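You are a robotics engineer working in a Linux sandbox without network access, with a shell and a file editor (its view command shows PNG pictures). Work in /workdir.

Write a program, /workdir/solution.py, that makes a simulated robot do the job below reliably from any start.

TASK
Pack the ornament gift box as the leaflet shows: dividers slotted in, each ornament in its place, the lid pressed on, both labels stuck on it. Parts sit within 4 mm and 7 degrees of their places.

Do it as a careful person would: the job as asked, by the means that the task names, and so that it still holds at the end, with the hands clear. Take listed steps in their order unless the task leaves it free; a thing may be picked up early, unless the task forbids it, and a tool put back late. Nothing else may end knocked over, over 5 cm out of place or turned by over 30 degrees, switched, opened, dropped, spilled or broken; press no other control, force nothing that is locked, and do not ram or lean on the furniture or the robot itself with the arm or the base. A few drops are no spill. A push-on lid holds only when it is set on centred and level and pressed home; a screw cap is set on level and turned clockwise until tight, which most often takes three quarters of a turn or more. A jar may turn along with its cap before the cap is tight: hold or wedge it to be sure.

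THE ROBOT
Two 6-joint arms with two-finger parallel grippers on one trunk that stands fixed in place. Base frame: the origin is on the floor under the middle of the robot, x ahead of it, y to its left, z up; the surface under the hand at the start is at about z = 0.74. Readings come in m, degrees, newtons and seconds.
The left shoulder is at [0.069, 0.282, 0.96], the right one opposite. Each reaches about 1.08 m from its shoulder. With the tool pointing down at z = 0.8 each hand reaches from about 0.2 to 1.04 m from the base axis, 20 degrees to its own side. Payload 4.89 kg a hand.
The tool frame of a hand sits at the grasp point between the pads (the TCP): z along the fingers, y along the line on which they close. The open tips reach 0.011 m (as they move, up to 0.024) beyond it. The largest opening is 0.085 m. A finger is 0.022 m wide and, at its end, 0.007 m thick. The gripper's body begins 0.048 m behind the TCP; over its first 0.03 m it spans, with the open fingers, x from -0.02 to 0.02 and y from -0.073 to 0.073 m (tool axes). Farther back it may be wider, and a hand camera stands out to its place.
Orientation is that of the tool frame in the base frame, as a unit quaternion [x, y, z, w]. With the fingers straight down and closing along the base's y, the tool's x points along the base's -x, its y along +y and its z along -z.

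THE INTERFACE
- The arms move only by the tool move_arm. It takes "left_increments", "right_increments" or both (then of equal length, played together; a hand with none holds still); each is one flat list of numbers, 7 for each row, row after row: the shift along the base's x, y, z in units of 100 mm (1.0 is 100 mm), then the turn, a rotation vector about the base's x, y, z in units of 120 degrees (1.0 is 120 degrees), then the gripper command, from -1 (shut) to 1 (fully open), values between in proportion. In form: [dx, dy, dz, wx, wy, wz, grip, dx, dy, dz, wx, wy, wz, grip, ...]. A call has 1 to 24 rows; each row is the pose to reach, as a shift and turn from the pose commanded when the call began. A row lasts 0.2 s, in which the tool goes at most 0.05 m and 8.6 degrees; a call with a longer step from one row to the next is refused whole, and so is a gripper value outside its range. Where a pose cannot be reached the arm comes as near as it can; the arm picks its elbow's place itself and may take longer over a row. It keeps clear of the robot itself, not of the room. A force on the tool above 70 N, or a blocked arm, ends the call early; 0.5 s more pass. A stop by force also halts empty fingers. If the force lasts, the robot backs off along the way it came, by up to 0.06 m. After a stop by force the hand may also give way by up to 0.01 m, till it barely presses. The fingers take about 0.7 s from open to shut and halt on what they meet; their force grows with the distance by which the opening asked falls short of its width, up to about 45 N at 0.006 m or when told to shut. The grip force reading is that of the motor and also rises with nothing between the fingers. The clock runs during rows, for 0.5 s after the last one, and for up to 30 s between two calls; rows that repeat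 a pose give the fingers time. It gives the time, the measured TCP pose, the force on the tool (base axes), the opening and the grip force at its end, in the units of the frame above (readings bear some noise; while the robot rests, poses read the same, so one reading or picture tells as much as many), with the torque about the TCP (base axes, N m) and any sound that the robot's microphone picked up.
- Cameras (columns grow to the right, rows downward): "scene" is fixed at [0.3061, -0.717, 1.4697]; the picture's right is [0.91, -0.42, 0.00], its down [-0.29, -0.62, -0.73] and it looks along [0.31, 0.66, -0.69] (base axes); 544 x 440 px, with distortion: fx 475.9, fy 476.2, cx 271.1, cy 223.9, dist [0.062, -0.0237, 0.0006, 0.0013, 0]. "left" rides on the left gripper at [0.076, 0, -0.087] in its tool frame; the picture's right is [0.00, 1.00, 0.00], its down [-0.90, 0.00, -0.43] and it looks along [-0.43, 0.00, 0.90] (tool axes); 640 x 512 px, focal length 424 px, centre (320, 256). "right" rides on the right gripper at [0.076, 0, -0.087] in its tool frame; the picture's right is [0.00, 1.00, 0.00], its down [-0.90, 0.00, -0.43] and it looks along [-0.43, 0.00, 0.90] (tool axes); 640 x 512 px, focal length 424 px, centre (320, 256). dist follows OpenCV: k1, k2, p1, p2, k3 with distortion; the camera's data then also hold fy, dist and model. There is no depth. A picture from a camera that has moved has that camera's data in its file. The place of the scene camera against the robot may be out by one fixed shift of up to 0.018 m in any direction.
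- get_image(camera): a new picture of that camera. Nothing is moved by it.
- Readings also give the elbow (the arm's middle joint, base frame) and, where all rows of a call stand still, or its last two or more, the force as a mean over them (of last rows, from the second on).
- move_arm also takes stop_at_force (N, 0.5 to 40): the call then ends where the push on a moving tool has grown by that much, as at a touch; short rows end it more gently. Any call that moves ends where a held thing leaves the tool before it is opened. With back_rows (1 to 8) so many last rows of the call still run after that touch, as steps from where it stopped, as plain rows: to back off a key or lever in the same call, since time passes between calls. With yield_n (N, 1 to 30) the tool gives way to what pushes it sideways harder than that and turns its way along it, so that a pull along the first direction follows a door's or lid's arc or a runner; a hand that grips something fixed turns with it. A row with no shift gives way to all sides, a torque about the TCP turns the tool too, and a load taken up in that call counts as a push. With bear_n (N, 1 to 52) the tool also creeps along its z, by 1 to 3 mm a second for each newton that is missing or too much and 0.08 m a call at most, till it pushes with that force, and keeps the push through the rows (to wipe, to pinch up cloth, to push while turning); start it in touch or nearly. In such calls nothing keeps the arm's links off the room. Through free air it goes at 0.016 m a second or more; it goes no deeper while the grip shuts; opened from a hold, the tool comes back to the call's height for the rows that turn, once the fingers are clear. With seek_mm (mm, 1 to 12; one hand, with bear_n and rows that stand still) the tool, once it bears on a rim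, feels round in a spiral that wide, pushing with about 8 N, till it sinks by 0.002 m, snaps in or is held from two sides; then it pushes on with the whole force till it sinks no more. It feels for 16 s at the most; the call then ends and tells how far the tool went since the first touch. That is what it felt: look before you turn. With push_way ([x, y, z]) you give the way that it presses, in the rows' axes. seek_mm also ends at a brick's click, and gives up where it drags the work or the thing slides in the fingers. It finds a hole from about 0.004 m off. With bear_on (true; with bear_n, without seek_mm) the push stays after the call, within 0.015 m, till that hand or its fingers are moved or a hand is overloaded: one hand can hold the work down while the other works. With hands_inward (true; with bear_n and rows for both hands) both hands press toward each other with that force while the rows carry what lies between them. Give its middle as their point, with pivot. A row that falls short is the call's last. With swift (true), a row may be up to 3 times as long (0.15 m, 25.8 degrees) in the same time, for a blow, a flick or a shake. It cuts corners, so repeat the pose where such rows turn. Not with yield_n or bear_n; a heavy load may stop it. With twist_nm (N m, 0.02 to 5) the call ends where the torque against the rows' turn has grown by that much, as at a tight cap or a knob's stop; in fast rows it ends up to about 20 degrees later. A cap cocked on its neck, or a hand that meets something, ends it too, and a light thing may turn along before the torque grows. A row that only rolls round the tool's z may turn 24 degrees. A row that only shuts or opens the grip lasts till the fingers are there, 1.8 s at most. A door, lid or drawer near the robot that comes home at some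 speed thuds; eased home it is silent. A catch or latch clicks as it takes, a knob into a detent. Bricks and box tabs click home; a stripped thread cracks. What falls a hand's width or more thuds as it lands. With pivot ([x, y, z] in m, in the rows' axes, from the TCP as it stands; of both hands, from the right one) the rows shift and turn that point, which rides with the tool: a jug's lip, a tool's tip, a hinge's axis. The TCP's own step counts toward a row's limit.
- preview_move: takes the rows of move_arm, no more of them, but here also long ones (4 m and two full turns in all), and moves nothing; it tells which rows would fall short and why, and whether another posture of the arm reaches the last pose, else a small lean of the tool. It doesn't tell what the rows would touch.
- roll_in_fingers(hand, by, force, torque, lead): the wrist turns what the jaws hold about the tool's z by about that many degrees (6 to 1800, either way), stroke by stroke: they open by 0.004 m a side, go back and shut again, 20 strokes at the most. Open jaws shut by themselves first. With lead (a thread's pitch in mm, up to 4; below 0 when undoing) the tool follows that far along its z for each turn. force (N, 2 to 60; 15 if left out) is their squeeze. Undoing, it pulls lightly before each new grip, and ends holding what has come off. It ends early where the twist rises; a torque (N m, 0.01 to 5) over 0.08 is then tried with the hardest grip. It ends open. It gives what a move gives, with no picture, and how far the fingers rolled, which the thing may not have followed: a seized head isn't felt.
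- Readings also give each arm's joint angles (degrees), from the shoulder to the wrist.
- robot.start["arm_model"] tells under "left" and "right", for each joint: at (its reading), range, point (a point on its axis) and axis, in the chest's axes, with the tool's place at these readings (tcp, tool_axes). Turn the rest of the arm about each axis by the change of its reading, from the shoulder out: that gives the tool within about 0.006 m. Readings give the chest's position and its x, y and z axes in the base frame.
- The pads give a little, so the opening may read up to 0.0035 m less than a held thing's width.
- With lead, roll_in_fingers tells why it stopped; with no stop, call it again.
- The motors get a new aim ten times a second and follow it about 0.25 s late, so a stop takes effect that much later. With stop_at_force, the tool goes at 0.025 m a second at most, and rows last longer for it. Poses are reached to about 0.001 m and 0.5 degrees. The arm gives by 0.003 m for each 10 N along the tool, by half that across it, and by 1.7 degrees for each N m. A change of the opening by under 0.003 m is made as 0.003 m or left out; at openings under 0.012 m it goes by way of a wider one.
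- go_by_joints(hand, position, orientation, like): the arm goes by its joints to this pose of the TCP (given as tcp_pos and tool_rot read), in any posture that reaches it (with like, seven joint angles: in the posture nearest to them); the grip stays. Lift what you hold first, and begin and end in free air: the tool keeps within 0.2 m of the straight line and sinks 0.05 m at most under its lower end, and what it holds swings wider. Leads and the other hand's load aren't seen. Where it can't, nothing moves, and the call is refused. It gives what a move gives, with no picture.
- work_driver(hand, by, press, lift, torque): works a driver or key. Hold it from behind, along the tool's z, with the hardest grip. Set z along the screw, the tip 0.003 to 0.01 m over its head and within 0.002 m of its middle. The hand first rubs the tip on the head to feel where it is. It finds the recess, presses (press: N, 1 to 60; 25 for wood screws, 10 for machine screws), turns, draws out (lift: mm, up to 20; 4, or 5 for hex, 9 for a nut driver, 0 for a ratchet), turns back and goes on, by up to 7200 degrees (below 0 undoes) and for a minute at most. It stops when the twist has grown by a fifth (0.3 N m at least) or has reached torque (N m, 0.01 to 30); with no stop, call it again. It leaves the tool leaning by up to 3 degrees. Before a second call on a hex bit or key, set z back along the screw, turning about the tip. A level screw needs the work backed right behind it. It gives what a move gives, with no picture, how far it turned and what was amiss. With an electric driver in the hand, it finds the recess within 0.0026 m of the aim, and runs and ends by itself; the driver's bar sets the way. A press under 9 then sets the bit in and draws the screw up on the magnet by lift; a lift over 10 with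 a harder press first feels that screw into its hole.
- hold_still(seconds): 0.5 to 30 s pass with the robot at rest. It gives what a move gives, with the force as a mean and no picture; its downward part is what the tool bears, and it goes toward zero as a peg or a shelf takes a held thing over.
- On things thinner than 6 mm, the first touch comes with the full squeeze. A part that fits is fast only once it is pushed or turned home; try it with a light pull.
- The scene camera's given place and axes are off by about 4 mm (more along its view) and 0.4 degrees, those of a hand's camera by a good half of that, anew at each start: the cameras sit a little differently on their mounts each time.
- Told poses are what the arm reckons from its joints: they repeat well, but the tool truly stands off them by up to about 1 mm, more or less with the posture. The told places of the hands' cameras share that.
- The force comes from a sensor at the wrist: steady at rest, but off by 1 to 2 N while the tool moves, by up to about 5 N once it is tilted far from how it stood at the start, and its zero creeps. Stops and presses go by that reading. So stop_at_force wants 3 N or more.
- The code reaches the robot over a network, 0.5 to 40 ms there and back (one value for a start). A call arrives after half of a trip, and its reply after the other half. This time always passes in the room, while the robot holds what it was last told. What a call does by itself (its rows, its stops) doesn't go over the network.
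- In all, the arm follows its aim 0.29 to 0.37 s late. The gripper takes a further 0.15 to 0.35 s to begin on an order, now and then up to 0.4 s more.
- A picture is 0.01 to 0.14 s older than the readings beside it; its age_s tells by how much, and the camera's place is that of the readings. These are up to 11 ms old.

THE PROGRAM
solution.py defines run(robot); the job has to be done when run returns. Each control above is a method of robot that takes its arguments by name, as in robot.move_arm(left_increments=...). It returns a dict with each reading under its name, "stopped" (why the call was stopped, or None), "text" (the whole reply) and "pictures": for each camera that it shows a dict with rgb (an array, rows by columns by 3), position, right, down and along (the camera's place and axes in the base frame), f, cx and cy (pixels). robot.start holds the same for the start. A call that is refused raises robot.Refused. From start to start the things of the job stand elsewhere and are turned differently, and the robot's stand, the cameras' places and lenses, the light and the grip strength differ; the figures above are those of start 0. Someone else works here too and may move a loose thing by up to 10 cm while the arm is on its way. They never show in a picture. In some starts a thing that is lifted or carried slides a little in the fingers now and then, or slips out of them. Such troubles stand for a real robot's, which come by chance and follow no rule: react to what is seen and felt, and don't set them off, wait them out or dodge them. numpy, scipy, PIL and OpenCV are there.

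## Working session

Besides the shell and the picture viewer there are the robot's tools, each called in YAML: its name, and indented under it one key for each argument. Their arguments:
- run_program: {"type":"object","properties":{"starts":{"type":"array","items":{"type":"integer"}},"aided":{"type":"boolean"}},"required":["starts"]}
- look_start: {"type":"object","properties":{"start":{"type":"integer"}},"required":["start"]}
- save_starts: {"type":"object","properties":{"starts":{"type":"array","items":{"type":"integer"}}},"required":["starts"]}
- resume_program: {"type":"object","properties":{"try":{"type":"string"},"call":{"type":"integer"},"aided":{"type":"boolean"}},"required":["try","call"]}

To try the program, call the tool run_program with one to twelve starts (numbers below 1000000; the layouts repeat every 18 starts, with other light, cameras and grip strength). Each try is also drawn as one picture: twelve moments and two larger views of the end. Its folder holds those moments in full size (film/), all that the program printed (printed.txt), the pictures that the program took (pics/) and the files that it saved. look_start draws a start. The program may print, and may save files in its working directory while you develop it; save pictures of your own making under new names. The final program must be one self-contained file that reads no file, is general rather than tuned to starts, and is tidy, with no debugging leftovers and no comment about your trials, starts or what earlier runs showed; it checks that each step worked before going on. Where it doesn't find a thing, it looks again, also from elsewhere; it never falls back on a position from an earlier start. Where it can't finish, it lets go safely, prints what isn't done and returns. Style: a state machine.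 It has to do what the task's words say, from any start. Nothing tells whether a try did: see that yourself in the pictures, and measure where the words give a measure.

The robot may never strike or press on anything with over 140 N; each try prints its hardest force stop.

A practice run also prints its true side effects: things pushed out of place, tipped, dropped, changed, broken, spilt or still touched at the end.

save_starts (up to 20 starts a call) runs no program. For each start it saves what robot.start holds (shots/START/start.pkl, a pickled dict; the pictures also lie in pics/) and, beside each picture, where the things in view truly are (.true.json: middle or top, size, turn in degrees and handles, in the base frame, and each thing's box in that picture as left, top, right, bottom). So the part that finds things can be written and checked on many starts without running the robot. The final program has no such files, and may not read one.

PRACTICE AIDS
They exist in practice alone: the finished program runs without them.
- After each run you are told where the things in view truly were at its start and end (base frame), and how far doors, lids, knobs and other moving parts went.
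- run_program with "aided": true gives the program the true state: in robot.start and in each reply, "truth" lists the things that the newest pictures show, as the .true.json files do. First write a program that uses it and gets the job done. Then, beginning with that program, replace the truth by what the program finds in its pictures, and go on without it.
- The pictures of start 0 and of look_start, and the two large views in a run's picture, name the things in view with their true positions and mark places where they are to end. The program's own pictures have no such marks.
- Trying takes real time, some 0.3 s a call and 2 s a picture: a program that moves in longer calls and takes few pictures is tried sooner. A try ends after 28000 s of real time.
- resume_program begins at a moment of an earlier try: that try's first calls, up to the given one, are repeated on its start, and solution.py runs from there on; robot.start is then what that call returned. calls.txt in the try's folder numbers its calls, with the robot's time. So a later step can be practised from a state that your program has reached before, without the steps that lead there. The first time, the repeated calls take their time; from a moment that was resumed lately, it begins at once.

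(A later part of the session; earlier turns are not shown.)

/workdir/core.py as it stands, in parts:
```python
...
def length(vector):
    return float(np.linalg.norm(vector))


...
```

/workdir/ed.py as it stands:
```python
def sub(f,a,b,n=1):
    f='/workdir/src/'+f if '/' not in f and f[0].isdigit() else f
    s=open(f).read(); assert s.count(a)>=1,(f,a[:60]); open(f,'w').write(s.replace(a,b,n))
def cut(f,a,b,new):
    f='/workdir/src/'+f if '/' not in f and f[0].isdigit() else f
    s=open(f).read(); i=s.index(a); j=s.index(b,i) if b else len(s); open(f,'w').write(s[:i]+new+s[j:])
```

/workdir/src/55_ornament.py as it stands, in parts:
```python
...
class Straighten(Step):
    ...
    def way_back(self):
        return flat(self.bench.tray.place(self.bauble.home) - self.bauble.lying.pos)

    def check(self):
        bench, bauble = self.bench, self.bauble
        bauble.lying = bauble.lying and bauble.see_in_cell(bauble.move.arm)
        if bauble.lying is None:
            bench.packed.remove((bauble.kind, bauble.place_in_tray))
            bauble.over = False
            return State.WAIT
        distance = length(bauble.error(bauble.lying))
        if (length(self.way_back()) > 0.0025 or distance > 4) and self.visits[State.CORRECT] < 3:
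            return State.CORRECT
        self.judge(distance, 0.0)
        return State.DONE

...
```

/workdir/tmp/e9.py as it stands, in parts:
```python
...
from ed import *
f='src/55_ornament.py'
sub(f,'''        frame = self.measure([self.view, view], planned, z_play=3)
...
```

run_program:
  starts: [84,83,77]
  aided: true

```text
start 84: the program ran to its end; ended at 558 s after 285 calls; force stops 0; side effects: none; picture: runs/100_start84/film.png
truly, at the start (base frame, m): large kraft tray middle [0.553, -0.073, 0.762], turned 82.0 degrees; long divider middle [0.753, -0.077, 0.764], turned -57.0 degrees; short divider middle [0.781, -0.059, 0.764], turned -57.0 degrees; short divider middle [0.81, -0.04, 0.764], turned -57.0 degrees; red bauble middle [0.799, 0.216, 0.764], turned -15.0 degrees; red bauble middle [0.663, 0.16, 0.764], turned -114.0 degrees; gold bauble middle [0.492, 0.35, 0.76], turned 162.0 degrees; gold bauble middle [0.689, 0.097, 0.76], turned 99.0 degrees; red yarn ball middle [0.627, 0.083, 0.756], turned -54.0 degrees; red yarn ball middle [0.512, 0.086, 0.756], turned 105.0 degrees; gilded pine cone middle [0.723, 0.32, 0.759], turned 180.0 degrees; gilded pine cone middle [0.723, 0.2, 0.759], turned 0.0 degrees; berry sprig middle [0.821, 0.439, 0.754], turned -106.0 degrees; cinnamon bundle middle [0.933, 0.231, 0.752], turned -3.0 degrees; berry sprig middle [0.815, 0.142, 0.758], turned 103.0 degrees; cinnamon bundle middle [0.953, 0.317, 0.752], turned 2.0 degrees
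truly, at the end (base frame, m): large kraft tray middle [0.553, -0.071, 0.762], turned 82.0 degrees; long divider middle [0.553, -0.07, 0.762], turned 82.0 degrees; short divider middle [0.561, -0.014, 0.762], turned -7.0 degrees; short divider middle [0.546, -0.127, 0.762], turned -8.0 degrees; red bauble middle [0.601, -0.164, 0.763], turned -98.0 degrees; red bauble middle [0.505, 0.022, 0.763], turned -174.0 degrees; gold bauble middle [0.482, -0.148, 0.763], turned 24.0 degrees; gold bauble middle [0.624, 0.006, 0.763], turned -22.0 degrees; red yarn ball middle [0.627, 0.083, 0.756], turned -54.0 degrees; red yarn ball middle [0.512, 0.086, 0.756], turned 105.0 degrees; gilded pine cone middle [0.723, 0.32, 0.759], turned 180.0 degrees; gilded pine cone middle [0.723, 0.2, 0.759], turned 0.0 degrees; berry sprig middle [0.821, 0.439, 0.754], turned -106.0 degrees; cinnamon bundle middle [0.493, -0.062, 0.756], turned -98.0 degrees; berry sprig middle [0.815, 0.142, 0.758], turned 103.0 degrees; cinnamon bundle middle [0.613, -0.079, 0.756], turned -97.0 degrees
The box is packed.
calls 285 pics 61 t 557.6

start 83: the program ran to its end; ended at 535 s after 277 calls; force stops 0; side effects: none; picture: runs/100_start83/film.png
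truly, at the start (base frame, m): large kraft tray middle [0.426, -0.063, 0.762], turned 175.0 degrees; long divider middle [0.667, -0.069, 0.764], turned -70.0 degrees; short divider middle [0.699, -0.058, 0.764], turned -70.0 degrees; short divider middle [0.731, -0.046, 0.764], turned -70.0 degrees; red bauble middle [0.413, 0.112, 0.76], turned -166.0 degrees; red bauble middle [0.532, 0.163, 0.764], turned -172.0 degrees; gold bauble middle [0.514, 0.446, 0.76], turned -75.0 degrees; gold bauble middle [0.353, 0.32, 0.76], turned 82.0 degrees; red yarn ball middle [0.532, 0.071, 0.756], turned 90.0 degrees; red yarn ball middle [0.354, 0.173, 0.756], turned -77.0 degrees; gilded pine cone middle [0.623, 0.32, 0.759], turned 180.0 degrees; gilded pine cone middle [0.623, 0.2, 0.759], turned 0.0 degrees; berry sprig middle [0.678, 0.324, 0.758], turned 0.0 degrees; cinnamon bundle middle [0.764, 0.305, 0.756], turned -137.0 degrees; berry sprig middle [0.622, 0.07, 0.754], turned -92.0 degrees; cinnamon bundle middle [0.742, 0.162, 0.756], turned 122.0 degrees
truly, at the end (base frame, m): large kraft tray middle [0.422, -0.064, 0.762], turned 175.0 degrees; long divider middle [0.421, -0.064, 0.762], turned 175.0 degrees; short divider middle [0.364, -0.059, 0.762], turned -95.0 degrees; short divider middle [0.478, -0.069, 0.762], turned -94.0 degrees; red bauble middle [0.331, -0.116, 0.763], turned -128.0 degrees; red bauble middle [0.513, -0.01, 0.763], turned -132.0 degrees; gold bauble middle [0.502, -0.131, 0.763], turned 110.0 degrees; gold bauble middle [0.343, 0.004, 0.763], turned 90.0 degrees; red yarn ball middle [0.532, 0.071, 0.756], turned 90.0 degrees; red yarn ball middle [0.354, 0.173, 0.756], turned -77.0 degrees; gilded pine cone middle [0.623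, 0.32, 0.76], turned 180.0 degrees; gilded pine cone middle [0.623, 0.2, 0.76], turned 0.0 degrees; berry sprig middle [0.678, 0.324, 0.758], turned 0.0 degrees; cinnamon bundle middle [0.426, -0.003, 0.756], turned 176.0 degrees; berry sprig middle [0.622, 0.07, 0.754], turned -92.0 degrees; cinnamon bundle middle [0.418, -0.124, 0.756], turned 175.0 degrees
The box is packed.
calls 277 pics 62 t 534.8

start 77: the program ran to its end; ended at 641 s after 317 calls; force stops 0; side effects: none; picture: runs/100_start77/film.png
truly, at the start (base frame, m): large kraft tray middle [0.637, -0.036, 0.762], turned 127.0 degrees; long divider middle [0.893, -0.009, 0.764], turned -87.0 degrees; short divider middle [0.927, -0.008, 0.764], turned -87.0 degrees; short divider middle [0.961, -0.006, 0.764], turned -87.0 degrees; red bauble middle [0.562, 0.324, 0.76], turned 161.0 degrees; red bauble middle [0.641, 0.254, 0.76], turned -29.0 degrees; gold bauble middle [0.687, 0.143, 0.764], turned 26.0 degrees; gold bauble middle [0.807, 0.116, 0.76], turned 96.0 degrees; red yarn ball middle [0.701, 0.41, 0.756], turned -96.0 degrees; red yarn ball middle [0.803, 0.25, 0.76], turned -25.0 degrees; gilded pine cone middle [0.824, 0.315, 0.759], turned 179.0 degrees; gilded pine cone middle [0.822, 0.195, 0.759], turned -1.0 degrees; berry sprig middle [1.027, 0.331, 0.754], turned -158.0 degrees; cinnamon bundle middle [0.794, 0.458, 0.752], turned -140.0 degrees; berry sprig middle [0.823, -0.094, 0.754], turned 157.0 degrees; cinnamon bundle middle [0.919, 0.284, 0.756], turned -152.0 degrees
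truly, at the end (base frame, m): large kraft tray middle [0.638, -0.035, 0.762], turned 127.0 degrees; long divider middle [0.638, -0.034, 0.762], turned 127.0 degrees; short divider middle [0.603, 0.011, 0.762], turned 38.0 degrees; short divider middle [0.672, -0.08, 0.762], turned 37.0 degrees; red bauble middle [0.738, -0.066, 0.763], turned 119.0 degrees; red bauble middle [0.537, -0.003, 0.763], turned -75.0 degrees; gold bauble middle [0.634, 0.071, 0.763], turned -36.0 degrees; gold bauble middle [0.642, -0.137, 0.763], turned 62.0 degrees; red yarn ball middle [0.701, 0.41, 0.756], turned -96.0 degrees; red yarn ball middle [0.803, 0.25, 0.76], turned -25.0 degrees; gilded pine cone middle [0.824, 0.315, 0.759], turned 179.0 degrees; gilded pine cone middle [0.822, 0.195, 0.759], turned -1.0 degrees; berry sprig middle [1.027, 0.331, 0.754], turned -158.0 degrees; cinnamon bundle middle [0.685, 0.002, 0.756], turned -52.0 degrees; berry sprig middle [0.823, -0.094, 0.754], turned 157.0 degrees; cinnamon bundle middle [0.588, -0.071, 0.756], turned 127.0 degrees
The box is packed.
calls 317 pics 69 t 640.9
```

```bash
cd /workdir && for s in 84 83 77; do echo $s; sed -n '/^#8/,$p' runs/100_start$s/log.txt | grep -v 'find>\|place>' | cut -c1-150; done
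```

```text
84
#8 the first gold bauble  @128 t=252
   pick>place @139 cpu 0 left lean 48 yaw 31 open 51 w 34.8 
   check>done @148 cpu 0 err [-0.2 -0.9  0. ] seen 0.9 0.0 trayerr [ 0.7 -0.3  0.3] TRUE [ 1.8 -1.7  0. ] tilt 50
#9 the second gold bauble  @148 t=286
   pick>place @159 cpu 0 left lean 48 yaw 31 open 51 w 34.8 
   check>done @168 cpu 0 err [ 1.  -4.9  0. ] seen 5.0 0.0 trayerr [ 0.3 -0.3  0.3] TRUE [-1.3 -5.7  0. ] tilt 49
#10 the first red bauble  @168 t=320
   pick>place @178 cpu 0 left lean 48 yaw -44 open 51 w 34.8 
   check>done @186 cpu 0 err [-0.7 -0.9  0. ] seen 1.2 0.0 trayerr [ 0.5 -0.   0.3] TRUE [ 1.1 -0.8  0. ] tilt 50
#11 the second red bauble  @186 t=349
   pick>place @196 cpu 0 left lean 34 yaw -14 open 51 w 34.8 
   check>done @204 cpu 0 err [ 5.7 -1.1  0. ] seen 5.8 0.0 trayerr [ 0.6 -0.4  0.3] TRUE [ 5.  -0.7  0. ] tilt 34
#12 the first cinnamon bundle  @204 t=379
   pick>place @215 cpu 0 left lean 0 yaw -3 open 34 w 27.9 
   check>correct @223 cpu 0 err [  0.6 -14.3  -0.3] trayerr [ 0.3 -0.2  0.3] TRUE [  0.7 -14.9   0. ] tilt 0
   correct>check @227 cpu 0
   check>done @229 cpu 0 err [ 0.7  0.3 -0.8] seen 0.8 -0.8 trayerr [ 0.3 -0.4  0.3] TRUE [0.6 0.3 0. ] tilt 0
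#13 the second cinnamon bundle  @229 t=431
   pick>place @239 cpu 0 left lean 0 yaw 2 open 42 w 27.9 
   check>correct @250 cpu 0 err [  0.1 -13.9   0.2] trayerr [ 0.6 -0.3  0.3] TRUE [  0.5 -14.    1. ] tilt 0
   correct>check @254 cpu 0
   check>done @256 cpu 0 err [0.3 0.2 0.4] seen 0.4 0.4 trayerr [ 0.5 -0.3  0.3] TRUE [0.4 0.1 1. ] tilt 0
#16 straightening the first gold bauble  @256 t=484
   check>done @258 cpu 0 seen 0.9 0.0 TRUE [-0.1 -1.2  0.  50. ] back [0. 0. 0.] trayerr [ 0.6 -0.3  0.3]
#17 straightening the second gold bauble  @258 t=486
   check>correct @260 cpu 0 TRUE [-0.6 -5.2  0.  49. ] back [ 1.  -3.9  0. ] ROLL trayerr [ 0.2 -0.3  0.3]
   correct>check @266 cpu 0
   check>done @270 cpu 0 seen 1.2 0.0 TRUE [-0.1 -1.2  0.  54. ] back [-0.1 -0.2  0. ] trayerr [ 0.4 -0.7  0.3]
#18 straightening the first red bauble  @270 t=518
   check>done @272 cpu 0 seen 1.5 0.0 TRUE [-0.1 -1.4  0.  50. ] back [0.1 0.3 0. ] trayerr [ 0.5 -0.4  0.4]
#19 straightening the second red bauble  @272 t=521
   check>correct @274 cpu 0 TRUE [-6.2 -1.1  0.  34. ] back [5.5 0.2 0. ] ROLL trayerr [ 0.7 -0.6  0.3]
   correct>check @280 cpu 0
   check>done @284 cpu 1 seen 1.1 0.0 TRUE [-0.1 -1.3  0.  53. ] back [-0.2  0.1  0. ] trayerr [ 0.5 -0.8  0.4]
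The box is packed.
calls 285 pics 61 t 557.6
83
#8 the first gold bauble  @125 t=246
   pick>place @136 cpu 0 left lean 48 yaw -14 open 51 w 34.7 
   check>done @144 cpu 0 err [-1.8 -0.2  0. ] seen 1.8 0.0 trayerr [-0.2 -0.1  0.5] TRUE [ 0.3 -0.4  0. ] tilt 49
#9 the second gold bauble  @144 t=280
   pick>place @154 cpu 0 left lean 48 yaw -14 open 51 w 34.7 
   check>done @163 cpu 0 err [ 0.1 -5.4  0. ] seen 5.4 0.0 trayerr [0.8 0.6 0.4] TRUE [-1.9 -5.6  0. ] tilt 49
#10 the first red bauble  @163 t=316
   pick>place @174 cpu 0 left lean 49 yaw -30 open 51 w 34.7 
   check>done @182 cpu 0 err [-0.5 -1.5  0. ] seen 1.6 0.0 trayerr [ 0.1 -0.2  0.5] TRUE [ 1.8 -1.6  0. ] tilt 50
#11 the second red bauble  @182 t=349
   pick>place @192 cpu 0 left lean 34 yaw -29 open 51 w 34.7 
   check>done @200 cpu 0 err [ 6.1 -2.   0. ] seen 6.4 0.0 trayerr [-0.2  0.2  0.4] TRUE [ 5.2 -1.2  0. ] tilt 34
#12 the first cinnamon bundle  @200 t=377
   pick>place @210 cpu 0 left lean 0 yaw -57 open 42 w 28.0 
   check>correct @221 cpu 0 err [ -1.1 -14.2   0.2] trayerr [0.1 0.  0.5] TRUE [ -1.  -14.3   0. ] tilt 0
   correct>check @225 cpu 0
   check>done @227 cpu 0 err [-0.8 -0.6 -0.1] seen 1.0 -0.1 trayerr [0.1 0.3 0.5] TRUE [-1.2 -0.3  0. ] tilt 0
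#13 the second cinnamon bundle  @227 t=428
   pick>place @237 cpu 0 left lean 0 yaw 44 open 42 w 28.0 
   check>correct @248 cpu 0 err [  0.9 -13.9   0.7] trayerr [-0.3  0.1  0.5] TRUE [  1.  -14.3   1. ] tilt 0
   correct>check @252 cpu 0
   check>done @254 cpu 0 err [1.  0.3 1. ] seen 1.1 1.0 trayerr [-0.5 -0.2  0.5] TRUE [1.3 0.7 1. ] tilt 0
#16 straightening the first gold bauble  @254 t=479
   check>done @256 cpu 0 seen 1.7 0.0 TRUE [-1.7  0.2  0.  49. ] back [-0.  0.  0.] trayerr [-0.1 -0.1  0.4]
#17 straightening the second gold bauble  @256 t=482
   check>correct @258 cpu 0 TRUE [-0.2 -4.9  0.  49. ] back [-0.3 -4.4  0. ] ROLL trayerr [0.4 0.3 0.5]
   correct>check @263 cpu 0
   check>done @266 cpu 0 seen 0.9 0.0 TRUE [-0.9 -0.8  0.  49. ] back [-0.1  0.1  0. ] trayerr [0.4 0.4 0.5]
#18 straightening the first red bauble  @266 t=508
   check>done @268 cpu 0 seen 1.6 0.0 TRUE [ 0.7 -2.3  0.  50. ] back [-0.1  0.   0. ] trayerr [0.1 0.1 0.5]
#19 straightening the second red bauble  @268 t=510
   check>correct @270 cpu 0 TRUE [-6.2 -2.   0.  34. ] back [6.1 0.6 0. ] ROLL trayerr [-0.1  0.4  0.6]
   correct>check @274 cpu 0
   check>done @276 cpu 0 seen 0.4 0.0 TRUE [ 0.6 -0.3  0.  54. ] back [-0.1 -0.6  0. ] trayerr [0.2 0.8 0.5]
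The box is packed.
calls 277 pics 62 t 534.8
77
#8 the first gold bauble  @145 t=313
   pick>place @155 cpu 0 left lean 48 yaw 16 open 51 w 34.8 
   check>done @163 cpu 0 err [ 0.3 -1.3  0. ] seen 1.4 0.0 trayerr [ 1.2 -0.2  0.2] TRUE [ 2.8 -0.7  0. ] tilt 50
#9 the second gold bauble  @163 t=341
   pick>place @173 cpu 0 left lean 48 yaw -29 open 51 w 34.8 
   check>done @181 cpu 0 err [ 0.9 -3.4  0. ] seen 3.5 0.0 trayerr [ 1.8 -0.   0.2] TRUE [-0.2 -3.9  0. ] tilt 50
#10 the first red bauble  @181 t=370
   pick>place @191 cpu 0 left lean 49 yaw -15 open 51 w 34.8 
   check>done @199 cpu 0 err [-0.4 -0.6  0. ] seen 0.7 0.0 trayerr [ 1.6 -0.4  0.2] TRUE [2.  0.1 0. ] tilt 51
#11 the second red bauble  @199 t=399
   pick>place @209 cpu 0 left lean 33 yaw -14 open 51 w 34.8 
   check>done @217 cpu 0 err [ 5.2 -0.9  0. ] seen 5.3 0.0 trayerr [ 1.7 -0.   0.2] TRUE [ 5.  -0.9  0. ] tilt 34
#12 the first cinnamon bundle  @217 t=429
   pick>place @228 cpu 0 left lean 0 yaw 28 open 42 w 28.1 
   check>correct @239 cpu 0 err [  0.7 -12.3  -0.1] trayerr [0.5 0.7 0.2] TRUE [  0.3 -11.8   0. ] tilt 0
   correct>check @243 cpu 0
   check>done @245 cpu 0 err [0.6 1.2 0. ] seen 1.3 0.0 trayerr [ 1.7 -0.4  0.2] TRUE [1.3 1.2 0. ] tilt 0
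#13 the second cinnamon bundle  @245 t=482
   pick>set_aside @255 cpu 1 left lean 12 yaw 40 open 42 w 28.1 ASIDE
   set_aside>find @260 cpu 0
   pick>place @272 cpu 0 right lean 0 yaw -8 open 42 w 28.1 
   check>correct @283 cpu 0 err [  0.3 -14.7   0.4] trayerr [-0.2  0.5 -0. ] TRUE [  1.5 -14.2   0. ] tilt 0
   correct>check @287 cpu 0
   check>done @289 cpu 0 err [ 0.3 -0.4  1.1] seen 0.5 1.1 trayerr [-1.   1.1 -0.1] TRUE [ 0.5 -1.2  1. ] tilt 0
#16 straightening the first gold bauble  @289 t=570
   check>done @292 cpu 0 seen 0.8 0.0 TRUE [ 0.1 -1.   0.  50. ] back [0.4 0.5 0. ] trayerr [0.7 0.  0.2]
#17 straightening the second gold bauble  @292 t=579
   check>correct @294 cpu 0 TRUE [-0.8 -3.   0.  50. ] back [-0.1 -0.7  0. ] ROLL trayerr [0.7 0.3 0.2]
   correct>check @300 cpu 0
   check>done @304 cpu 0 seen 3.3 0.0 TRUE [-1.5 -2.2  0.  50. ] back [-0.1  0.2  0. ] trayerr [0.9 0.2 0.2]
#18 straightening the first red bauble  @304 t=610
   check>done @306 cpu 0 seen 0.7 0.0 TRUE [-0.1  0.4  0.  51. ] back [ 0.1 -0.1  0. ] trayerr [0.9 0.1 0.2]
#19 straightening the second red bauble  @306 t=613
   check>correct @308 cpu 0 TRUE [-5.5 -1.8  0.  34. ] back [5.  0.2 0. ] ROLL trayerr [0.7 0.4 0.2]
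   correct>check @313 cpu 0
   check>done @315 cpu 0 seen 0.6 0.0 TRUE [-0.7 -0.4  0.  50. ] back [ 0.3 -0.4  0. ] trayerr [ 1.9 -0.1  0.2]
The box is packed.
calls 317 pics 69 t 640.9
```

```bash
cd /workdir && python3 - <<'E'
from ed import *
sub('src/55_ornament.py',"length(self.way_back()) > 0.0025","length(self.way_back()) > 0.0018")
E
sh sol.sh ""; cat solution.py
```

```text
import sys; sys.path.insert(0,'/workdir')
import harness
def run(robot): harness.run(robot,)
```

run_program:
  starts: [86,87,88,89,90,91,92,93,94,95,96,97]
  aided: true

```text
start 86: the program ran to its end; ended at 1071 s after 565 calls; force stops 0; side effects: none; picture: runs/101_start86/film.png
truly, at the start (base frame, m): large kraft tray middle [0.606, -0.061, 0.762], turned 110.0 degrees; long divider middle [0.848, -0.025, 0.764], turned -90.0 degrees; short divider middle [0.882, -0.025, 0.764], turned -90.0 degrees; short divider middle [0.916, -0.025, 0.764], turned -90.0 degrees; red bauble middle [0.422, 0.11, 0.76], turned -156.0 degrees; red bauble middle [0.691, 0.168, 0.764], turned 8.0 degrees; gold bauble middle [0.886, 0.089, 0.76], turned -74.0 degrees; gold bauble middle [0.641, 0.144, 0.764], turned -85.0 degrees; red yarn ball middle [0.638, 0.444, 0.756], turned 102.0 degrees; red yarn ball middle [0.53, 0.136, 0.756], turned -120.0 degrees; gilded pine cone middle [0.775, 0.319, 0.759], turned -178.0 degrees; gilded pine cone middle [0.779, 0.199, 0.759], turned 2.0 degrees; berry sprig middle [0.501, 0.316, 0.754], turned -98.0 degrees; cinnamon bundle middle [0.932, 0.36, 0.755], turned -24.0 degrees; berry sprig middle [0.793, 0.1, 0.757], turned 23.0 degrees; cinnamon bundle middle [0.892, 0.223, 0.756], turned -92.0 degrees
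truly, at the end (base frame, m): large kraft tray middle [0.61, -0.06, 0.762], turned 110.0 degrees; long divider middle [0.61, -0.059, 0.762], turned -70.0 degrees; short divider middle [0.59, -0.005, 0.762], turned -160.0 degrees; short divider middle [0.629, -0.113, 0.762], turned -159.0 degrees; red bauble middle [0.697, -0.12, 0.763], turned 123.0 degrees; red bauble middle [0.524, 0.0, 0.763], turned -83.0 degrees; gold bauble middle [0.583, -0.161, 0.763], turned -160.0 degrees; gold bauble middle [0.638, 0.041, 0.763], turned -168.0 degrees; red yarn ball middle [0.614, -0.147, 0.76], turned -17.0 degrees; red yarn ball middle [0.605, 0.029, 0.76], turned -162.0 degrees; gilded pine cone middle [0.663, -0.13, 0.76], turned 19.0 degrees; gilded pine cone middle [0.557, 0.011, 0.76], turned -159.0 degrees; berry sprig middle [0.632, -0.054, 0.758], turned 20.0 degrees; cinnamon bundle middle [0.668, -0.038, 0.756], turned -69.0 degrees; berry sprig middle [0.59, -0.068, 0.758], turned -160.0 degrees; cinnamon bundle middle [0.553, -0.081, 0.756], turned -70.0 degrees
The box is packed.
calls 565 pics 112 t 1070.7

start 87: the program ran to its end; ended at 1083 s after 549 calls; force stops 0; side effects: none; picture: runs/101_start87/film.png
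truly, at the start (base frame, m): large kraft tray middle [0.439, -0.077, 0.762], turned -38.0 degrees; long divider middle [0.659, -0.115, 0.764], turned -108.0 degrees; short divider middle [0.691, -0.126, 0.764], turned -108.0 degrees; short divider middle [0.724, -0.136, 0.764], turned -108.0 degrees; red bauble middle [0.832, 0.32, 0.76], turned -126.0 degrees; red bauble middle [0.717, 0.253, 0.764], turned -145.0 degrees; gold bauble middle [0.642, 0.077, 0.76], turned 90.0 degrees; gold bauble middle [0.475, 0.136, 0.764], turned 177.0 degrees; red yarn ball middle [0.422, 0.118, 0.756], turned -95.0 degrees; red yarn ball middle [0.494, 0.358, 0.76], turned -119.0 degrees; gilded pine cone middle [0.623, 0.32, 0.759], turned 180.0 degrees; gilded pine cone middle [0.623, 0.2, 0.759], turned 0.0 degrees; berry sprig middle [0.679, 0.396, 0.757], turned -125.0 degrees; cinnamon bundle middle [0.832, 0.26, 0.752], turned -177.0 degrees; berry sprig middle [0.3, 0.274, 0.754], turned -3.0 degrees; cinnamon bundle middle [0.682, 0.15, 0.756], turned 5.0 degrees
truly, at the end (base frame, m): large kraft tray middle [0.44, -0.076, 0.762], turned -39.0 degrees; long divider middle [0.441, -0.076, 0.762], turned 141.0 degrees; short divider middle [0.396, -0.04, 0.762], turned -129.0 degrees; short divider middle [0.486, -0.113, 0.762], turned -129.0 degrees; red bauble middle [0.545, -0.083, 0.763], turned -156.0 degrees; red bauble middle [0.337, -0.07, 0.763], turned 150.0 degrees; gold bauble middle [0.469, -0.177, 0.763], turned 70.0 degrees; gold bauble middle [0.411, 0.025, 0.763], turned -179.0 degrees; red yarn ball middle [0.39, -0.005, 0.76], turned -106.0 degrees; red yarn ball middle [0.489, -0.149, 0.76], turned -150.0 degrees; gilded pine cone middle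 [0.522, -0.11, 0.76], turned 50.0 degrees; gilded pine cone middle [0.36, -0.043, 0.76], turned -128.0 degrees; berry sprig middle [0.454, -0.059, 0.758], turned 51.0 degrees; cinnamon bundle middle [0.478, -0.029, 0.756], turned 142.0 degrees; berry sprig middle [0.427, -0.093, 0.758], turned -129.0 degrees; cinnamon bundle middle [0.402, -0.124, 0.756], turned -40.0 degrees
The box is packed.
calls 549 pics 113 t 1083.5

start 88: the program ran to its end; ended at 1063 s after 550 calls; force stops 0; side effects: none; picture: runs/101_start88/film.png
truly, at the start (base frame, m): large kraft tray middle [0.393, 0.053, 0.762], turned -7.0 degrees; long divider middle [0.697, 0.093, 0.764], turned -89.0 degrees; short divider middle [0.731, 0.094, 0.764], turned -89.0 degrees; short divider middle [0.765, 0.095, 0.764], turned -89.0 degrees; red bauble middle [0.53, 0.471, 0.764], turned 17.0 degrees; red bauble middle [0.605, 0.204, 0.76], turned -4.0 degrees; gold bauble middle [0.621, 0.508, 0.76], turned 92.0 degrees; gold bauble middle [0.415, 0.396, 0.76], turned 83.0 degrees; red yarn ball middle [0.377, 0.518, 0.756], turned -66.0 degrees; red yarn ball middle [0.407, 0.261, 0.756], turned -101.0 degrees; gilded pine cone middle [0.628, 0.427, 0.759], turned -179.0 degrees; gilded pine cone middle [0.63, 0.307, 0.759], turned 1.0 degrees; berry sprig middle [0.606, 0.05, 0.754], turned 46.0 degrees; cinnamon bundle middle [0.76, 0.516, 0.755], turned -151.0 degrees; berry sprig middle [0.741, 0.345, 0.758], turned 12.0 degrees; cinnamon bundle middle [0.879, 0.399, 0.752], turned -89.0 degrees
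truly, at the end (base frame, m): large kraft tray middle [0.394, 0.053, 0.762], turned -7.0 degrees; long divider middle [0.393, 0.053, 0.762], turned -7.0 degrees; short divider middle [0.336, 0.06, 0.762], turned -98.0 degrees; short divider middle [0.45, 0.045, 0.762], turned -97.0 degrees; red bauble middle [0.485, 0.102, 0.763], turned -163.0 degrees; red bauble middle [0.301, 0.004, 0.763], turned 10.0 degrees; gold bauble middle [0.317, 0.123, 0.763], turned 78.0 degrees; red yarn ball middle [0.471, 0.017, 0.76], turned -83.0 degrees; red yarn ball middle [0.313, 0.089, 0.76], turned -80.0 degrees; gilded pine cone middle [0.479, 0.066, 0.76], turned 81.0 degrees; gilded pine cone middle [0.307, 0.039, 0.76], turned -96.0 degrees; berry sprig middle [0.391, 0.03, 0.758], turned -97.0 degrees; cinnamon bundle middle [0.386, -0.009, 0.756], turned 172.0 degrees; berry sprig middle [0.397, 0.074, 0.758], turned 82.0 degrees; cinnamon bundle middle [0.401, 0.114, 0.756], turned -7.0 degrees; striped price label middle [0.467, 0.094, 0.786], turned 173.0 degrees
The box is packed.
calls 550 pics 109 t 1062.6

start 89: the program ran to its end; ended at 1147 s after 589 calls; force stops 0; side effects: none; picture: runs/101_start89/film.png
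truly, at the start (base frame, m): large kraft tray middle [0.579, -0.003, 0.762], turned 167.0 degrees; long divider middle [0.848, -0.025, 0.764], turned -90.0 degrees; short divider middle [0.882, -0.025, 0.764], turned -90.0 degrees; short divider middle [0.916, -0.025, 0.764], turned -90.0 degrees; red bauble middle [0.562, 0.328, 0.756], turned -78.0 degrees; red bauble middle [0.778, -0.109, 0.76], turned -148.0 degrees; gold bauble middle [0.714, 0.331, 0.765], turned -166.0 degrees; gold bauble middle [0.792, 0.446, 0.76], turned -161.0 degrees; red yarn ball middle [0.598, 0.259, 0.756], turned 158.0 degrees; red yarn ball middle [0.508, 0.153, 0.756], turned -42.0 degrees; gilded pine cone middle [0.773, 0.32, 0.759], turned 180.0 degrees; gilded pine cone middle [0.773, 0.2, 0.759], turned 0.0 degrees; berry sprig middle [0.755, -0.009, 0.754], turned -20.0 degrees; cinnamon bundle middle [0.882, 0.297, 0.756], turned -177.0 degrees; berry sprig middle [0.869, 0.202, 0.758], turned 34.0 degrees; cinnamon bundle middle [1.011, 0.273, 0.752], turned -76.0 degrees
truly, at the end (base frame, m): large kraft tray middle [0.583, -0.002, 0.762], turned 166.0 degrees; long divider middle [0.582, -0.001, 0.762], turned 166.0 degrees; short divider middle [0.527, 0.012, 0.762], turned -104.0 degrees; short divider middle [0.638, -0.015, 0.762], turned -104.0 degrees; red bauble middle [0.681, 0.036, 0.763], turned 59.0 degrees; red bauble middle [0.484, -0.04, 0.763], turned 97.0 degrees; gold bauble middle [0.514, 0.078, 0.763], turned -79.0 degrees; gold bauble middle [0.652, -0.081, 0.763], turned 69.0 degrees; red yarn ball middle [0.658, -0.046, 0.76], turned 155.0 degrees; red yarn ball middle [0.507, 0.044, 0.76], turned 7.0 degrees; gilded pine cone middle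 [0.67, 0.002, 0.76], turned 75.0 degrees; gilded pine cone middle [0.495, -0.005, 0.76], turned -103.0 degrees; berry sprig middle [0.576, -0.022, 0.758], turned -104.0 degrees; cinnamon bundle middle [0.567, -0.061, 0.756], turned 166.0 degrees; berry sprig middle [0.589, 0.02, 0.758], turned 76.0 degrees; cinnamon bundle middle [0.598, 0.058, 0.756], turned 166.0 degrees
The box is packed.
calls 589 pics 117 t 1147.2

start 90: the program ran to its end; ended at 1225 s after 606 calls; force stops 0; side effects: none; picture: runs/101_start90/film.png
truly, at the start (base frame, m): large kraft tray middle [0.674, -0.017, 0.762], turned -93.0 degrees; long divider middle [0.795, -0.017, 0.764], turned -89.0 degrees; short divider middle [0.829, -0.016, 0.764], turned -89.0 degrees; short divider middle [0.863, -0.015, 0.764], turned -89.0 degrees; red bauble middle [0.613, 0.172, 0.764], turned 70.0 degrees; red bauble middle [0.479, 0.311, 0.76], turned 46.0 degrees; gold bauble middle [0.717, 0.26, 0.764], turned -2.0 degrees; gold bauble middle [0.827, 0.187, 0.764], turned -169.0 degrees; red yarn ball middle [0.83, 0.093, 0.756], turned 101.0 degrees; red yarn ball middle [0.407, 0.286, 0.756], turned -175.0 degrees; gilded pine cone middle [0.731, 0.325, 0.759], turned -180.0 degrees; gilded pine cone middle [0.732, 0.205, 0.759], turned 0.0 degrees; berry sprig middle [0.717, 0.413, 0.757], turned 57.0 degrees; cinnamon bundle middle [0.845, 0.329, 0.756], turned -90.0 degrees; berry sprig middle [0.509, 0.053, 0.754], turned 179.0 degrees; cinnamon bundle middle [1.006, 0.342, 0.752], turned -86.0 degrees
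truly, at the end (base frame, m): large kraft tray middle [0.673, -0.019, 0.762], turned -93.0 degrees; long divider middle [0.673, -0.018, 0.762], turned -93.0 degrees; short divider middle [0.676, 0.039, 0.762], turned 177.0 degrees; short divider middle [0.67, -0.075, 0.762], turned 178.0 degrees; red bauble middle [0.617, 0.069, 0.763], turned -16.0 degrees; red bauble middle [0.73, -0.108, 0.763], turned 158.0 degrees; gold bauble middle [0.609, -0.102, 0.763], turned 143.0 degrees; gold bauble middle [0.738, 0.064, 0.763], turned -175.0 degrees; red yarn ball middle [0.702, 0.064, 0.76], turned 24.0 degrees; red yarn ball middle [0.645, -0.102, 0.76], turned 104.0 degrees; gilded pine cone middle [0.694, -0.105, 0.76], turned -3.0 degrees; gilded pine cone middle [0.652, 0.066, 0.76], turned 179.0 degrees; berry sprig middle [0.696, -0.021, 0.758], turned -3.0 degrees; cinnamon bundle middle [0.612, -0.015, 0.756], turned -93.0 degrees; berry sprig middle [0.652, -0.017, 0.758], turned 177.0 degrees; cinnamon bundle middle [0.736, -0.021, 0.756], turned -92.0 degrees
The box is packed.
calls 606 pics 131 t 1224.9

start 91: the program ran to its end; ended at 1212 s after 627 calls; force stops 0; side effects: none; picture: runs/101_start91/film.png
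truly, at the start (base frame, m): large kraft tray middle [0.718, -0.04, 0.762], turned -91.0 degrees; long divider middle [0.84, -0.054, 0.764], turned -100.0 degrees; short divider middle [0.874, -0.06, 0.764], turned -100.0 degrees; short divider middle [0.907, -0.066, 0.764], turned -100.0 degrees; red bauble middle [0.585, 0.425, 0.76], turned -40.0 degrees; red bauble middle [0.57, 0.105, 0.76], turned -2.0 degrees; gold bauble middle [0.462, 0.294, 0.76], turned -93.0 degrees; gold bauble middle [0.675, 0.185, 0.764], turned -102.0 degrees; red yarn ball middle [0.593, -0.073, 0.756], turned -86.0 degrees; red yarn ball middle [0.571, 0.207, 0.756], turned 78.0 degrees; gilded pine cone middle [0.773, 0.32, 0.759], turned 180.0 degrees; gilded pine cone middle [0.773, 0.2, 0.759], turned 0.0 degrees; berry sprig middle [0.856, 0.285, 0.758], turned 148.0 degrees; cinnamon bundle middle [0.903, 0.152, 0.756], turned -95.0 degrees; berry sprig middle [1.008, 0.29, 0.754], turned 35.0 degrees; cinnamon bundle middle [0.813, 0.462, 0.752], turned 32.0 degrees
truly, at the end (base frame, m): large kraft tray middle [0.722, -0.039, 0.762], turned -90.0 degrees; long divider middle [0.722, -0.039, 0.762], turned -90.0 degrees; short divider middle [0.722, 0.018, 0.762], turned 180.0 degrees; short divider middle [0.721, -0.096, 0.762], turned 179.0 degrees; red bauble middle [0.781, -0.126, 0.763], turned 173.0 degrees; red bauble middle [0.662, 0.048, 0.763], turned -135.0 degrees; gold bauble middle [0.661, -0.123, 0.763], turned 8.0 degrees; gold bauble middle [0.782, 0.047, 0.763], turned 172.0 degrees; red yarn ball middle [0.747, 0.044, 0.76], turned -129.0 degrees; red yarn ball middle [0.697, -0.122, 0.76], turned 0.0 degrees; gilded pine cone middle [0.746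, -0.122, 0.76], turned -1.0 degrees; gilded pine cone middle [0.697, 0.046, 0.76], turned -179.0 degrees; berry sprig middle [0.699, -0.039, 0.758], turned 180.0 degrees; cinnamon bundle middle [0.66, -0.037, 0.756], turned -90.0 degrees; berry sprig middle [0.744, -0.038, 0.758], turned 0.0 degrees; cinnamon bundle middle [0.783, -0.039, 0.756], turned 90.0 degrees
The box is packed.
calls 627 pics 124 t 1212.0

start 92: the program ran to its end; ended at 1107 s after 569 calls; force stops 0; side effects: none; picture: runs/101_start92/film.png
truly, at the start (base frame, m): large kraft tray middle [0.46, 0.019, 0.762], turned 175.0 degrees; long divider middle [0.673, -0.016, 0.764], turned -73.0 degrees; short divider middle [0.705, -0.006, 0.764], turned -73.0 degrees; short divider middle [0.738, 0.003, 0.764], turned -73.0 degrees; red bauble middle [0.395, 0.298, 0.76], turned -24.0 degrees; red bauble middle [0.645, 0.492, 0.756], turned 125.0 degrees; gold bauble middle [0.338, 0.161, 0.76], turned -31.0 degrees; gold bauble middle [0.508, 0.212, 0.764], turned 23.0 degrees; red yarn ball middle [0.727, 0.388, 0.76], turned 85.0 degrees; red yarn ball middle [0.717, 0.463, 0.756], turned 27.0 degrees; gilded pine cone middle [0.623, 0.37, 0.759], turned 180.0 degrees; gilded pine cone middle [0.623, 0.25, 0.759], turned 0.0 degrees; berry sprig middle [0.812, 0.305, 0.754], turned -7.0 degrees; cinnamon bundle middle [0.437, 0.448, 0.752], turned -158.0 degrees; berry sprig middle [0.678, 0.248, 0.758], turned 0.0 degrees; cinnamon bundle middle [0.741, 0.188, 0.756], turned 81.0 degrees
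truly, at the end (base frame, m): large kraft tray middle [0.461, 0.021, 0.762], turned 175.0 degrees; long divider middle [0.462, 0.021, 0.762], turned 175.0 degrees; short divider middle [0.405, 0.026, 0.762], turned -95.0 degrees; short divider middle [0.519, 0.016, 0.762], turned -95.0 degrees; red bauble middle [0.371, -0.032, 0.763], turned -20.0 degrees; red bauble middle [0.553, 0.073, 0.763], turned 128.0 degrees; gold bauble middle [0.381, 0.088, 0.763], turned -64.0 degrees; gold bauble middle [0.541, -0.047, 0.763], turned -121.0 degrees; red yarn ball middle [0.379, 0.054, 0.76], turned 84.0 degrees; red yarn ball middle [0.542, -0.01, 0.76], turned 22.0 degrees; gilded pine cone middle [0.546, 0.037, 0.76], turned 83.0 degrees; gilded pine cone middle [0.375, 0.004, 0.76], turned -94.0 degrees; berry sprig middle [0.463, 0.043, 0.758], turned 84.0 degrees; cinnamon bundle middle [0.466, 0.082, 0.756], turned 175.0 degrees; berry sprig middle [0.459, -0.001, 0.758], turned -96.0 degrees; cinnamon bundle middle [0.454, -0.039, 0.756], turned 174.0 degrees
The box is packed.
calls 569 pics 116 t 1106.9

start 93: the program ran to its end; ended at 1144 s after 574 calls; force stops 0; side effects: none; picture: runs/101_start93/film.png
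truly, at the start (base frame, m): large kraft tray middle [0.437, -0.062, 0.762], turned 95.0 degrees; long divider middle [0.659, -0.07, 0.764], turned -90.0 degrees; short divider middle [0.693, -0.07, 0.764], turned -90.0 degrees; short divider middle [0.727, -0.07, 0.764], turned -90.0 degrees; red bauble middle [0.377, 0.151, 0.76], turned 170.0 degrees; red bauble middle [0.598, 0.032, 0.76], turned -106.0 degrees; gold bauble middle [0.73, 0.046, 0.76], turned -179.0 degrees; gold bauble middle [0.74, 0.16, 0.764], turned 3.0 degrees; red yarn ball middle [0.427, 0.336, 0.756], turned -38.0 degrees; red yarn ball middle [0.718, 0.253, 0.76], turned -147.0 degrees; gilded pine cone middle [0.623, 0.32, 0.759], turned 180.0 degrees; gilded pine cone middle [0.623, 0.2, 0.759], turned 0.0 degrees; berry sprig middle [0.654, 0.407, 0.757], turned -150.0 degrees; cinnamon bundle middle [0.79, 0.402, 0.754], turned 58.0 degrees; berry sprig middle [0.524, 0.389, 0.758], turned -22.0 degrees; cinnamon bundle middle [0.876, 0.25, 0.752], turned -34.0 degrees
truly, at the end (base frame, m): large kraft tray middle [0.439, -0.066, 0.762], turned 94.0 degrees; long divider middle [0.439, -0.066, 0.762], turned -86.0 degrees; short divider middle [0.435, -0.009, 0.762], turned -176.0 degrees; short divider middle [0.443, -0.123, 0.762], turned -176.0 degrees; red bauble middle [0.505, -0.148, 0.763], turned 57.0 degrees; red bauble middle [0.371, 0.014, 0.763], turned -177.0 degrees; gold bauble middle [0.386, -0.155, 0.763], turned -176.0 degrees; red yarn ball middle [0.456, 0.02, 0.76], turned -109.0 degrees; red yarn ball middle [0.421, -0.15, 0.76], turned 140.0 degrees; gilded pine cone middle [0.469, -0.148, 0.76], turned 3.0 degrees; gilded pine cone middle [0.408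, 0.015, 0.76], turned -175.0 degrees; berry sprig middle [0.46, -0.064, 0.758], turned 4.0 degrees; cinnamon bundle middle [0.499, -0.062, 0.756], turned -85.0 degrees; berry sprig middle [0.416, -0.068, 0.758], turned -176.0 degrees; cinnamon bundle middle [0.377, -0.071, 0.756], turned -86.0 degrees; striped price label middle [0.382, -0.002, 0.786], turned -86.0 degrees
The box is packed.
calls 574 pics 112 t 1144.2

start 94: the program ran to its end; ended at 1209 s after 608 calls; force stops 0; side effects: none; picture: runs/101_start94/film.png
truly, at the start (base frame, m): large kraft tray middle [0.58, -0.016, 0.762], turned -130.0 degrees; long divider middle [0.894, -0.064, 0.764], turned -90.0 degrees; short divider middle [0.928, -0.064, 0.764], turned -90.0 degrees; short divider middle [0.962, -0.064, 0.764], turned -90.0 degrees; red bauble middle [0.552, 0.286, 0.76], turned 63.0 degrees; red bauble middle [0.726, 0.196, 0.764], turned 8.0 degrees; gold bauble middle [0.784, 0.003, 0.76], turned 159.0 degrees; gold bauble middle [0.81, 0.098, 0.76], turned -7.0 degrees; red yarn ball middle [0.557, 0.189, 0.756], turned -68.0 degrees; red yarn ball middle [0.729, 0.39, 0.76], turned 122.0 degrees; gilded pine cone middle [0.815, 0.37, 0.759], turned 178.0 degrees; gilded pine cone middle [0.811, 0.25, 0.759], turned -2.0 degrees; berry sprig middle [0.638, 0.401, 0.757], turned 46.0 degrees; cinnamon bundle middle [1.117, 0.328, 0.752], turned -97.0 degrees; berry sprig middle [1.03, 0.25, 0.754], turned 27.0 degrees; cinnamon bundle middle [0.913, 0.184, 0.756], turned -153.0 degrees
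truly, at the end (base frame, m): large kraft tray middle [0.585, -0.016, 0.762], turned -131.0 degrees; long divider middle [0.586, -0.016, 0.762], turned -131.0 degrees; short divider middle [0.623, 0.028, 0.762], turned -41.0 degrees; short divider middle [0.548, -0.059, 0.762], turned 139.0 degrees; red bauble middle [0.574, -0.12, 0.763], turned 131.0 degrees; red bauble middle [0.595, 0.089, 0.763], turned -57.0 degrees; gold bauble middle [0.686, 0.009, 0.763], turned 145.0 degrees; gold bauble middle [0.484, -0.041, 0.763], turned 144.0 degrees; red yarn ball middle [0.658, 0.03, 0.76], turned 18.0 degrees; red yarn ball middle [0.512, -0.064, 0.76], turned -6.0 degrees; gilded pine cone middle [0.55, -0.094, 0.76], turned -42.0 degrees; gilded pine cone middle [0.62, 0.062, 0.76], turned 138.0 degrees; berry sprig middle [0.57, -0.001, 0.758], turned 139.0 degrees; cinnamon bundle middle [0.632, -0.058, 0.756], turned -131.0 degrees; berry sprig middle [0.603, -0.031, 0.758], turned -41.0 degrees; cinnamon bundle middle [0.538, 0.023, 0.756], turned -130.0 degrees
The box is packed.
calls 608 pics 121 t 1208.5

start 95: the program ran to its end; ended at 1132 s after 574 calls; force stops 0; side effects: none; picture: runs/101_start95/film.png
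truly, at the start (base frame, m): large kraft tray middle [0.637, -0.036, 0.762], turned 127.0 degrees; long divider middle [0.893, -0.009, 0.764], turned -87.0 degrees; short divider middle [0.927, -0.008, 0.764], turned -87.0 degrees; short divider middle [0.961, -0.006, 0.764], turned -87.0 degrees; red bauble middle [0.562, 0.324, 0.76], turned 161.0 degrees; red bauble middle [0.641, 0.254, 0.76], turned -29.0 degrees; gold bauble middle [0.687, 0.143, 0.764], turned 26.0 degrees; gold bauble middle [0.807, 0.116, 0.76], turned 96.0 degrees; red yarn ball middle [0.701, 0.41, 0.756], turned -96.0 degrees; red yarn ball middle [0.803, 0.25, 0.76], turned -25.0 degrees; gilded pine cone middle [0.824, 0.315, 0.759], turned 179.0 degrees; gilded pine cone middle [0.822, 0.195, 0.759], turned -1.0 degrees; berry sprig middle [1.027, 0.331, 0.754], turned -158.0 degrees; cinnamon bundle middle [0.794, 0.458, 0.752], turned -140.0 degrees; berry sprig middle [0.823, -0.094, 0.754], turned 157.0 degrees; cinnamon bundle middle [0.919, 0.284, 0.756], turned -152.0 degrees
truly, at the end (base frame, m): large kraft tray middle [0.641, -0.033, 0.762], turned 126.0 degrees; long divider middle [0.642, -0.033, 0.762], turned 126.0 degrees; short divider middle [0.607, 0.014, 0.762], turned 37.0 degrees; short divider middle [0.675, -0.079, 0.762], turned 36.0 degrees; red bauble middle [0.74, -0.065, 0.763], turned -61.0 degrees; red bauble middle [0.542, 0.001, 0.763], turned -79.0 degrees; gold bauble middle [0.64, 0.072, 0.763], turned -38.0 degrees; gold bauble middle [0.644, -0.137, 0.763], turned 61.0 degrees; red yarn ball middle [0.671, -0.114, 0.76], turned -148.0 degrees; red yarn ball middle [0.61, 0.051, 0.76], turned -70.0 degrees; gilded pine cone middle [0.71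, -0.084, 0.76], turned 35.0 degrees; gilded pine cone middle [0.571, 0.022, 0.76], turned -142.0 degrees; berry sprig middle [0.659, -0.02, 0.758], turned 36.0 degrees; cinnamon bundle middle [0.69, 0.004, 0.756], turned -53.0 degrees; berry sprig middle [0.623, -0.045, 0.758], turned -143.0 degrees; cinnamon bundle middle [0.591, -0.067, 0.756], turned 126.0 degrees
The box is packed.
calls 574 pics 112 t 1131.7

start 96: the program ran to its end; ended at 1137 s after 578 calls; force stops 0; side effects: none; picture: runs/101_start96/film.png
truly, at the start (base frame, m): large kraft tray middle [0.63, -0.041, 0.762], turned -10.0 degrees; long divider middle [0.838, -0.016, 0.764], turned -90.0 degrees; short divider middle [0.872, -0.016, 0.764], turned -90.0 degrees; short divider middle [0.906, -0.016, 0.764], turned -90.0 degrees; red bauble middle [0.571, 0.378, 0.76], turned 68.0 degrees; red bauble middle [0.657, 0.098, 0.76], turned 83.0 degrees; gold bauble middle [0.706, 0.23, 0.764], turned -105.0 degrees; gold bauble middle [0.502, 0.184, 0.76], turned -94.0 degrees; red yarn ball middle [0.761, 0.09, 0.756], turned -51.0 degrees; red yarn ball middle [0.559, 0.272, 0.756], turned -1.0 degrees; gilded pine cone middle [0.773, 0.32, 0.759], turned 180.0 degrees; gilded pine cone middle [0.773, 0.2, 0.759], turned 0.0 degrees; berry sprig middle [0.858, 0.456, 0.754], turned -62.0 degrees; cinnamon bundle middle [0.842, 0.33, 0.756], turned -92.0 degrees; berry sprig middle [0.828, 0.198, 0.758], turned 0.0 degrees; cinnamon bundle middle [0.993, 0.295, 0.752], turned 132.0 degrees
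truly, at the end (base frame, m): large kraft tray middle [0.628, -0.039, 0.762], turned -11.0 degrees; long divider middle [0.627, -0.039, 0.762], turned 169.0 degrees; short divider middle [0.571, -0.028, 0.762], turned -101.0 degrees; short divider middle [0.683, -0.049, 0.762], turned -101.0 degrees; red bauble middle [0.724, 0.004, 0.763], turned 64.0 degrees; red bauble middle [0.533, -0.081, 0.763], turned 65.0 degrees; gold bauble middle [0.702, -0.114, 0.763], turned 99.0 degrees; gold bauble middle [0.555, 0.037, 0.763], turned -83.0 degrees; red yarn ball middle [0.549, 0.002, 0.76], turned -37.0 degrees; red yarn ball middle [0.705, -0.078, 0.76], turned 4.0 degrees; gilded pine cone middle [0.715, -0.029, 0.76], turned 78.0 degrees; gilded pine cone middle [0.541, -0.047, 0.76], turned -100.0 degrees; berry sprig middle [0.632, -0.016, 0.758], turned 79.0 degrees; cinnamon bundle middle [0.618, -0.099, 0.756], turned -12.0 degrees; berry sprig middle [0.625, -0.06, 0.758], turned -101.0 degrees; cinnamon bundle middle [0.639, 0.023, 0.756], turned 170.0 degrees
The box is packed.
calls 578 pics 113 t 1136.8

start 97: the program ran to its end; ended at 1093 s after 576 calls; force stops 0; side effects: none; picture: runs/101_start97/film.png
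truly, at the start (base frame, m): large kraft tray middle [0.67, 0.025, 0.762], turned -90.0 degrees; long divider middle [0.794, 0.014, 0.764], turned -95.0 degrees; short divider middle [0.828, 0.011, 0.764], turned -95.0 degrees; short divider middle [0.862, 0.009, 0.764], turned -95.0 degrees; red bauble middle [0.493, 0.402, 0.76], turned -143.0 degrees; red bauble middle [0.663, 0.25, 0.766], turned -90.0 degrees; gold bauble middle [0.409, 0.154, 0.76], turned -32.0 degrees; gold bauble middle [0.643, 0.189, 0.764], turned -60.0 degrees; red yarn ball middle [0.824, 0.358, 0.76], turned 122.0 degrees; red yarn ball middle [0.831, 0.427, 0.76], turned 52.0 degrees; gilded pine cone middle [0.723, 0.37, 0.759], turned 180.0 degrees; gilded pine cone middle [0.723, 0.25, 0.759], turned 0.0 degrees; berry sprig middle [0.527, 0.071, 0.754], turned 9.0 degrees; cinnamon bundle middle [0.737, 0.506, 0.752], turned 39.0 degrees; berry sprig middle [0.817, 0.24, 0.758], turned 97.0 degrees; cinnamon bundle middle [0.994, 0.297, 0.752], turned 141.0 degrees
truly, at the end (base frame, m): large kraft tray middle [0.67, 0.025, 0.762], turned -91.0 degrees; long divider middle [0.67, 0.025, 0.762], turned -91.0 degrees; short divider middle [0.671, 0.083, 0.762], turned 178.0 degrees; short divider middle [0.668, -0.032, 0.762], turned 179.0 degrees; red bauble middle [0.727, -0.061, 0.763], turned -41.0 degrees; red bauble middle [0.61, 0.113, 0.763], turned -171.0 degrees; gold bauble middle [0.608, -0.058, 0.763], turned 107.0 degrees; gold bauble middle [0.731, 0.111, 0.763], turned 158.0 degrees; red yarn ball middle [0.696, 0.11, 0.76], turned 24.0 degrees; red yarn ball middle [0.644, -0.057, 0.76], turned -39.0 degrees; gilded pine cone middle [0.692, -0.058, 0.76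], turned -2.0 degrees; gilded pine cone middle [0.645, 0.111, 0.76], turned -180.0 degrees; berry sprig middle [0.647, 0.026, 0.758], turned 179.0 degrees; cinnamon bundle middle [0.73, 0.026, 0.756], turned -91.0 degrees; berry sprig middle [0.692, 0.025, 0.758], turned -1.0 degrees; cinnamon bundle middle [0.608, 0.027, 0.756], turned 89.0 degrees
The box is packed.
calls 576 pics 116 t 1093.0
```

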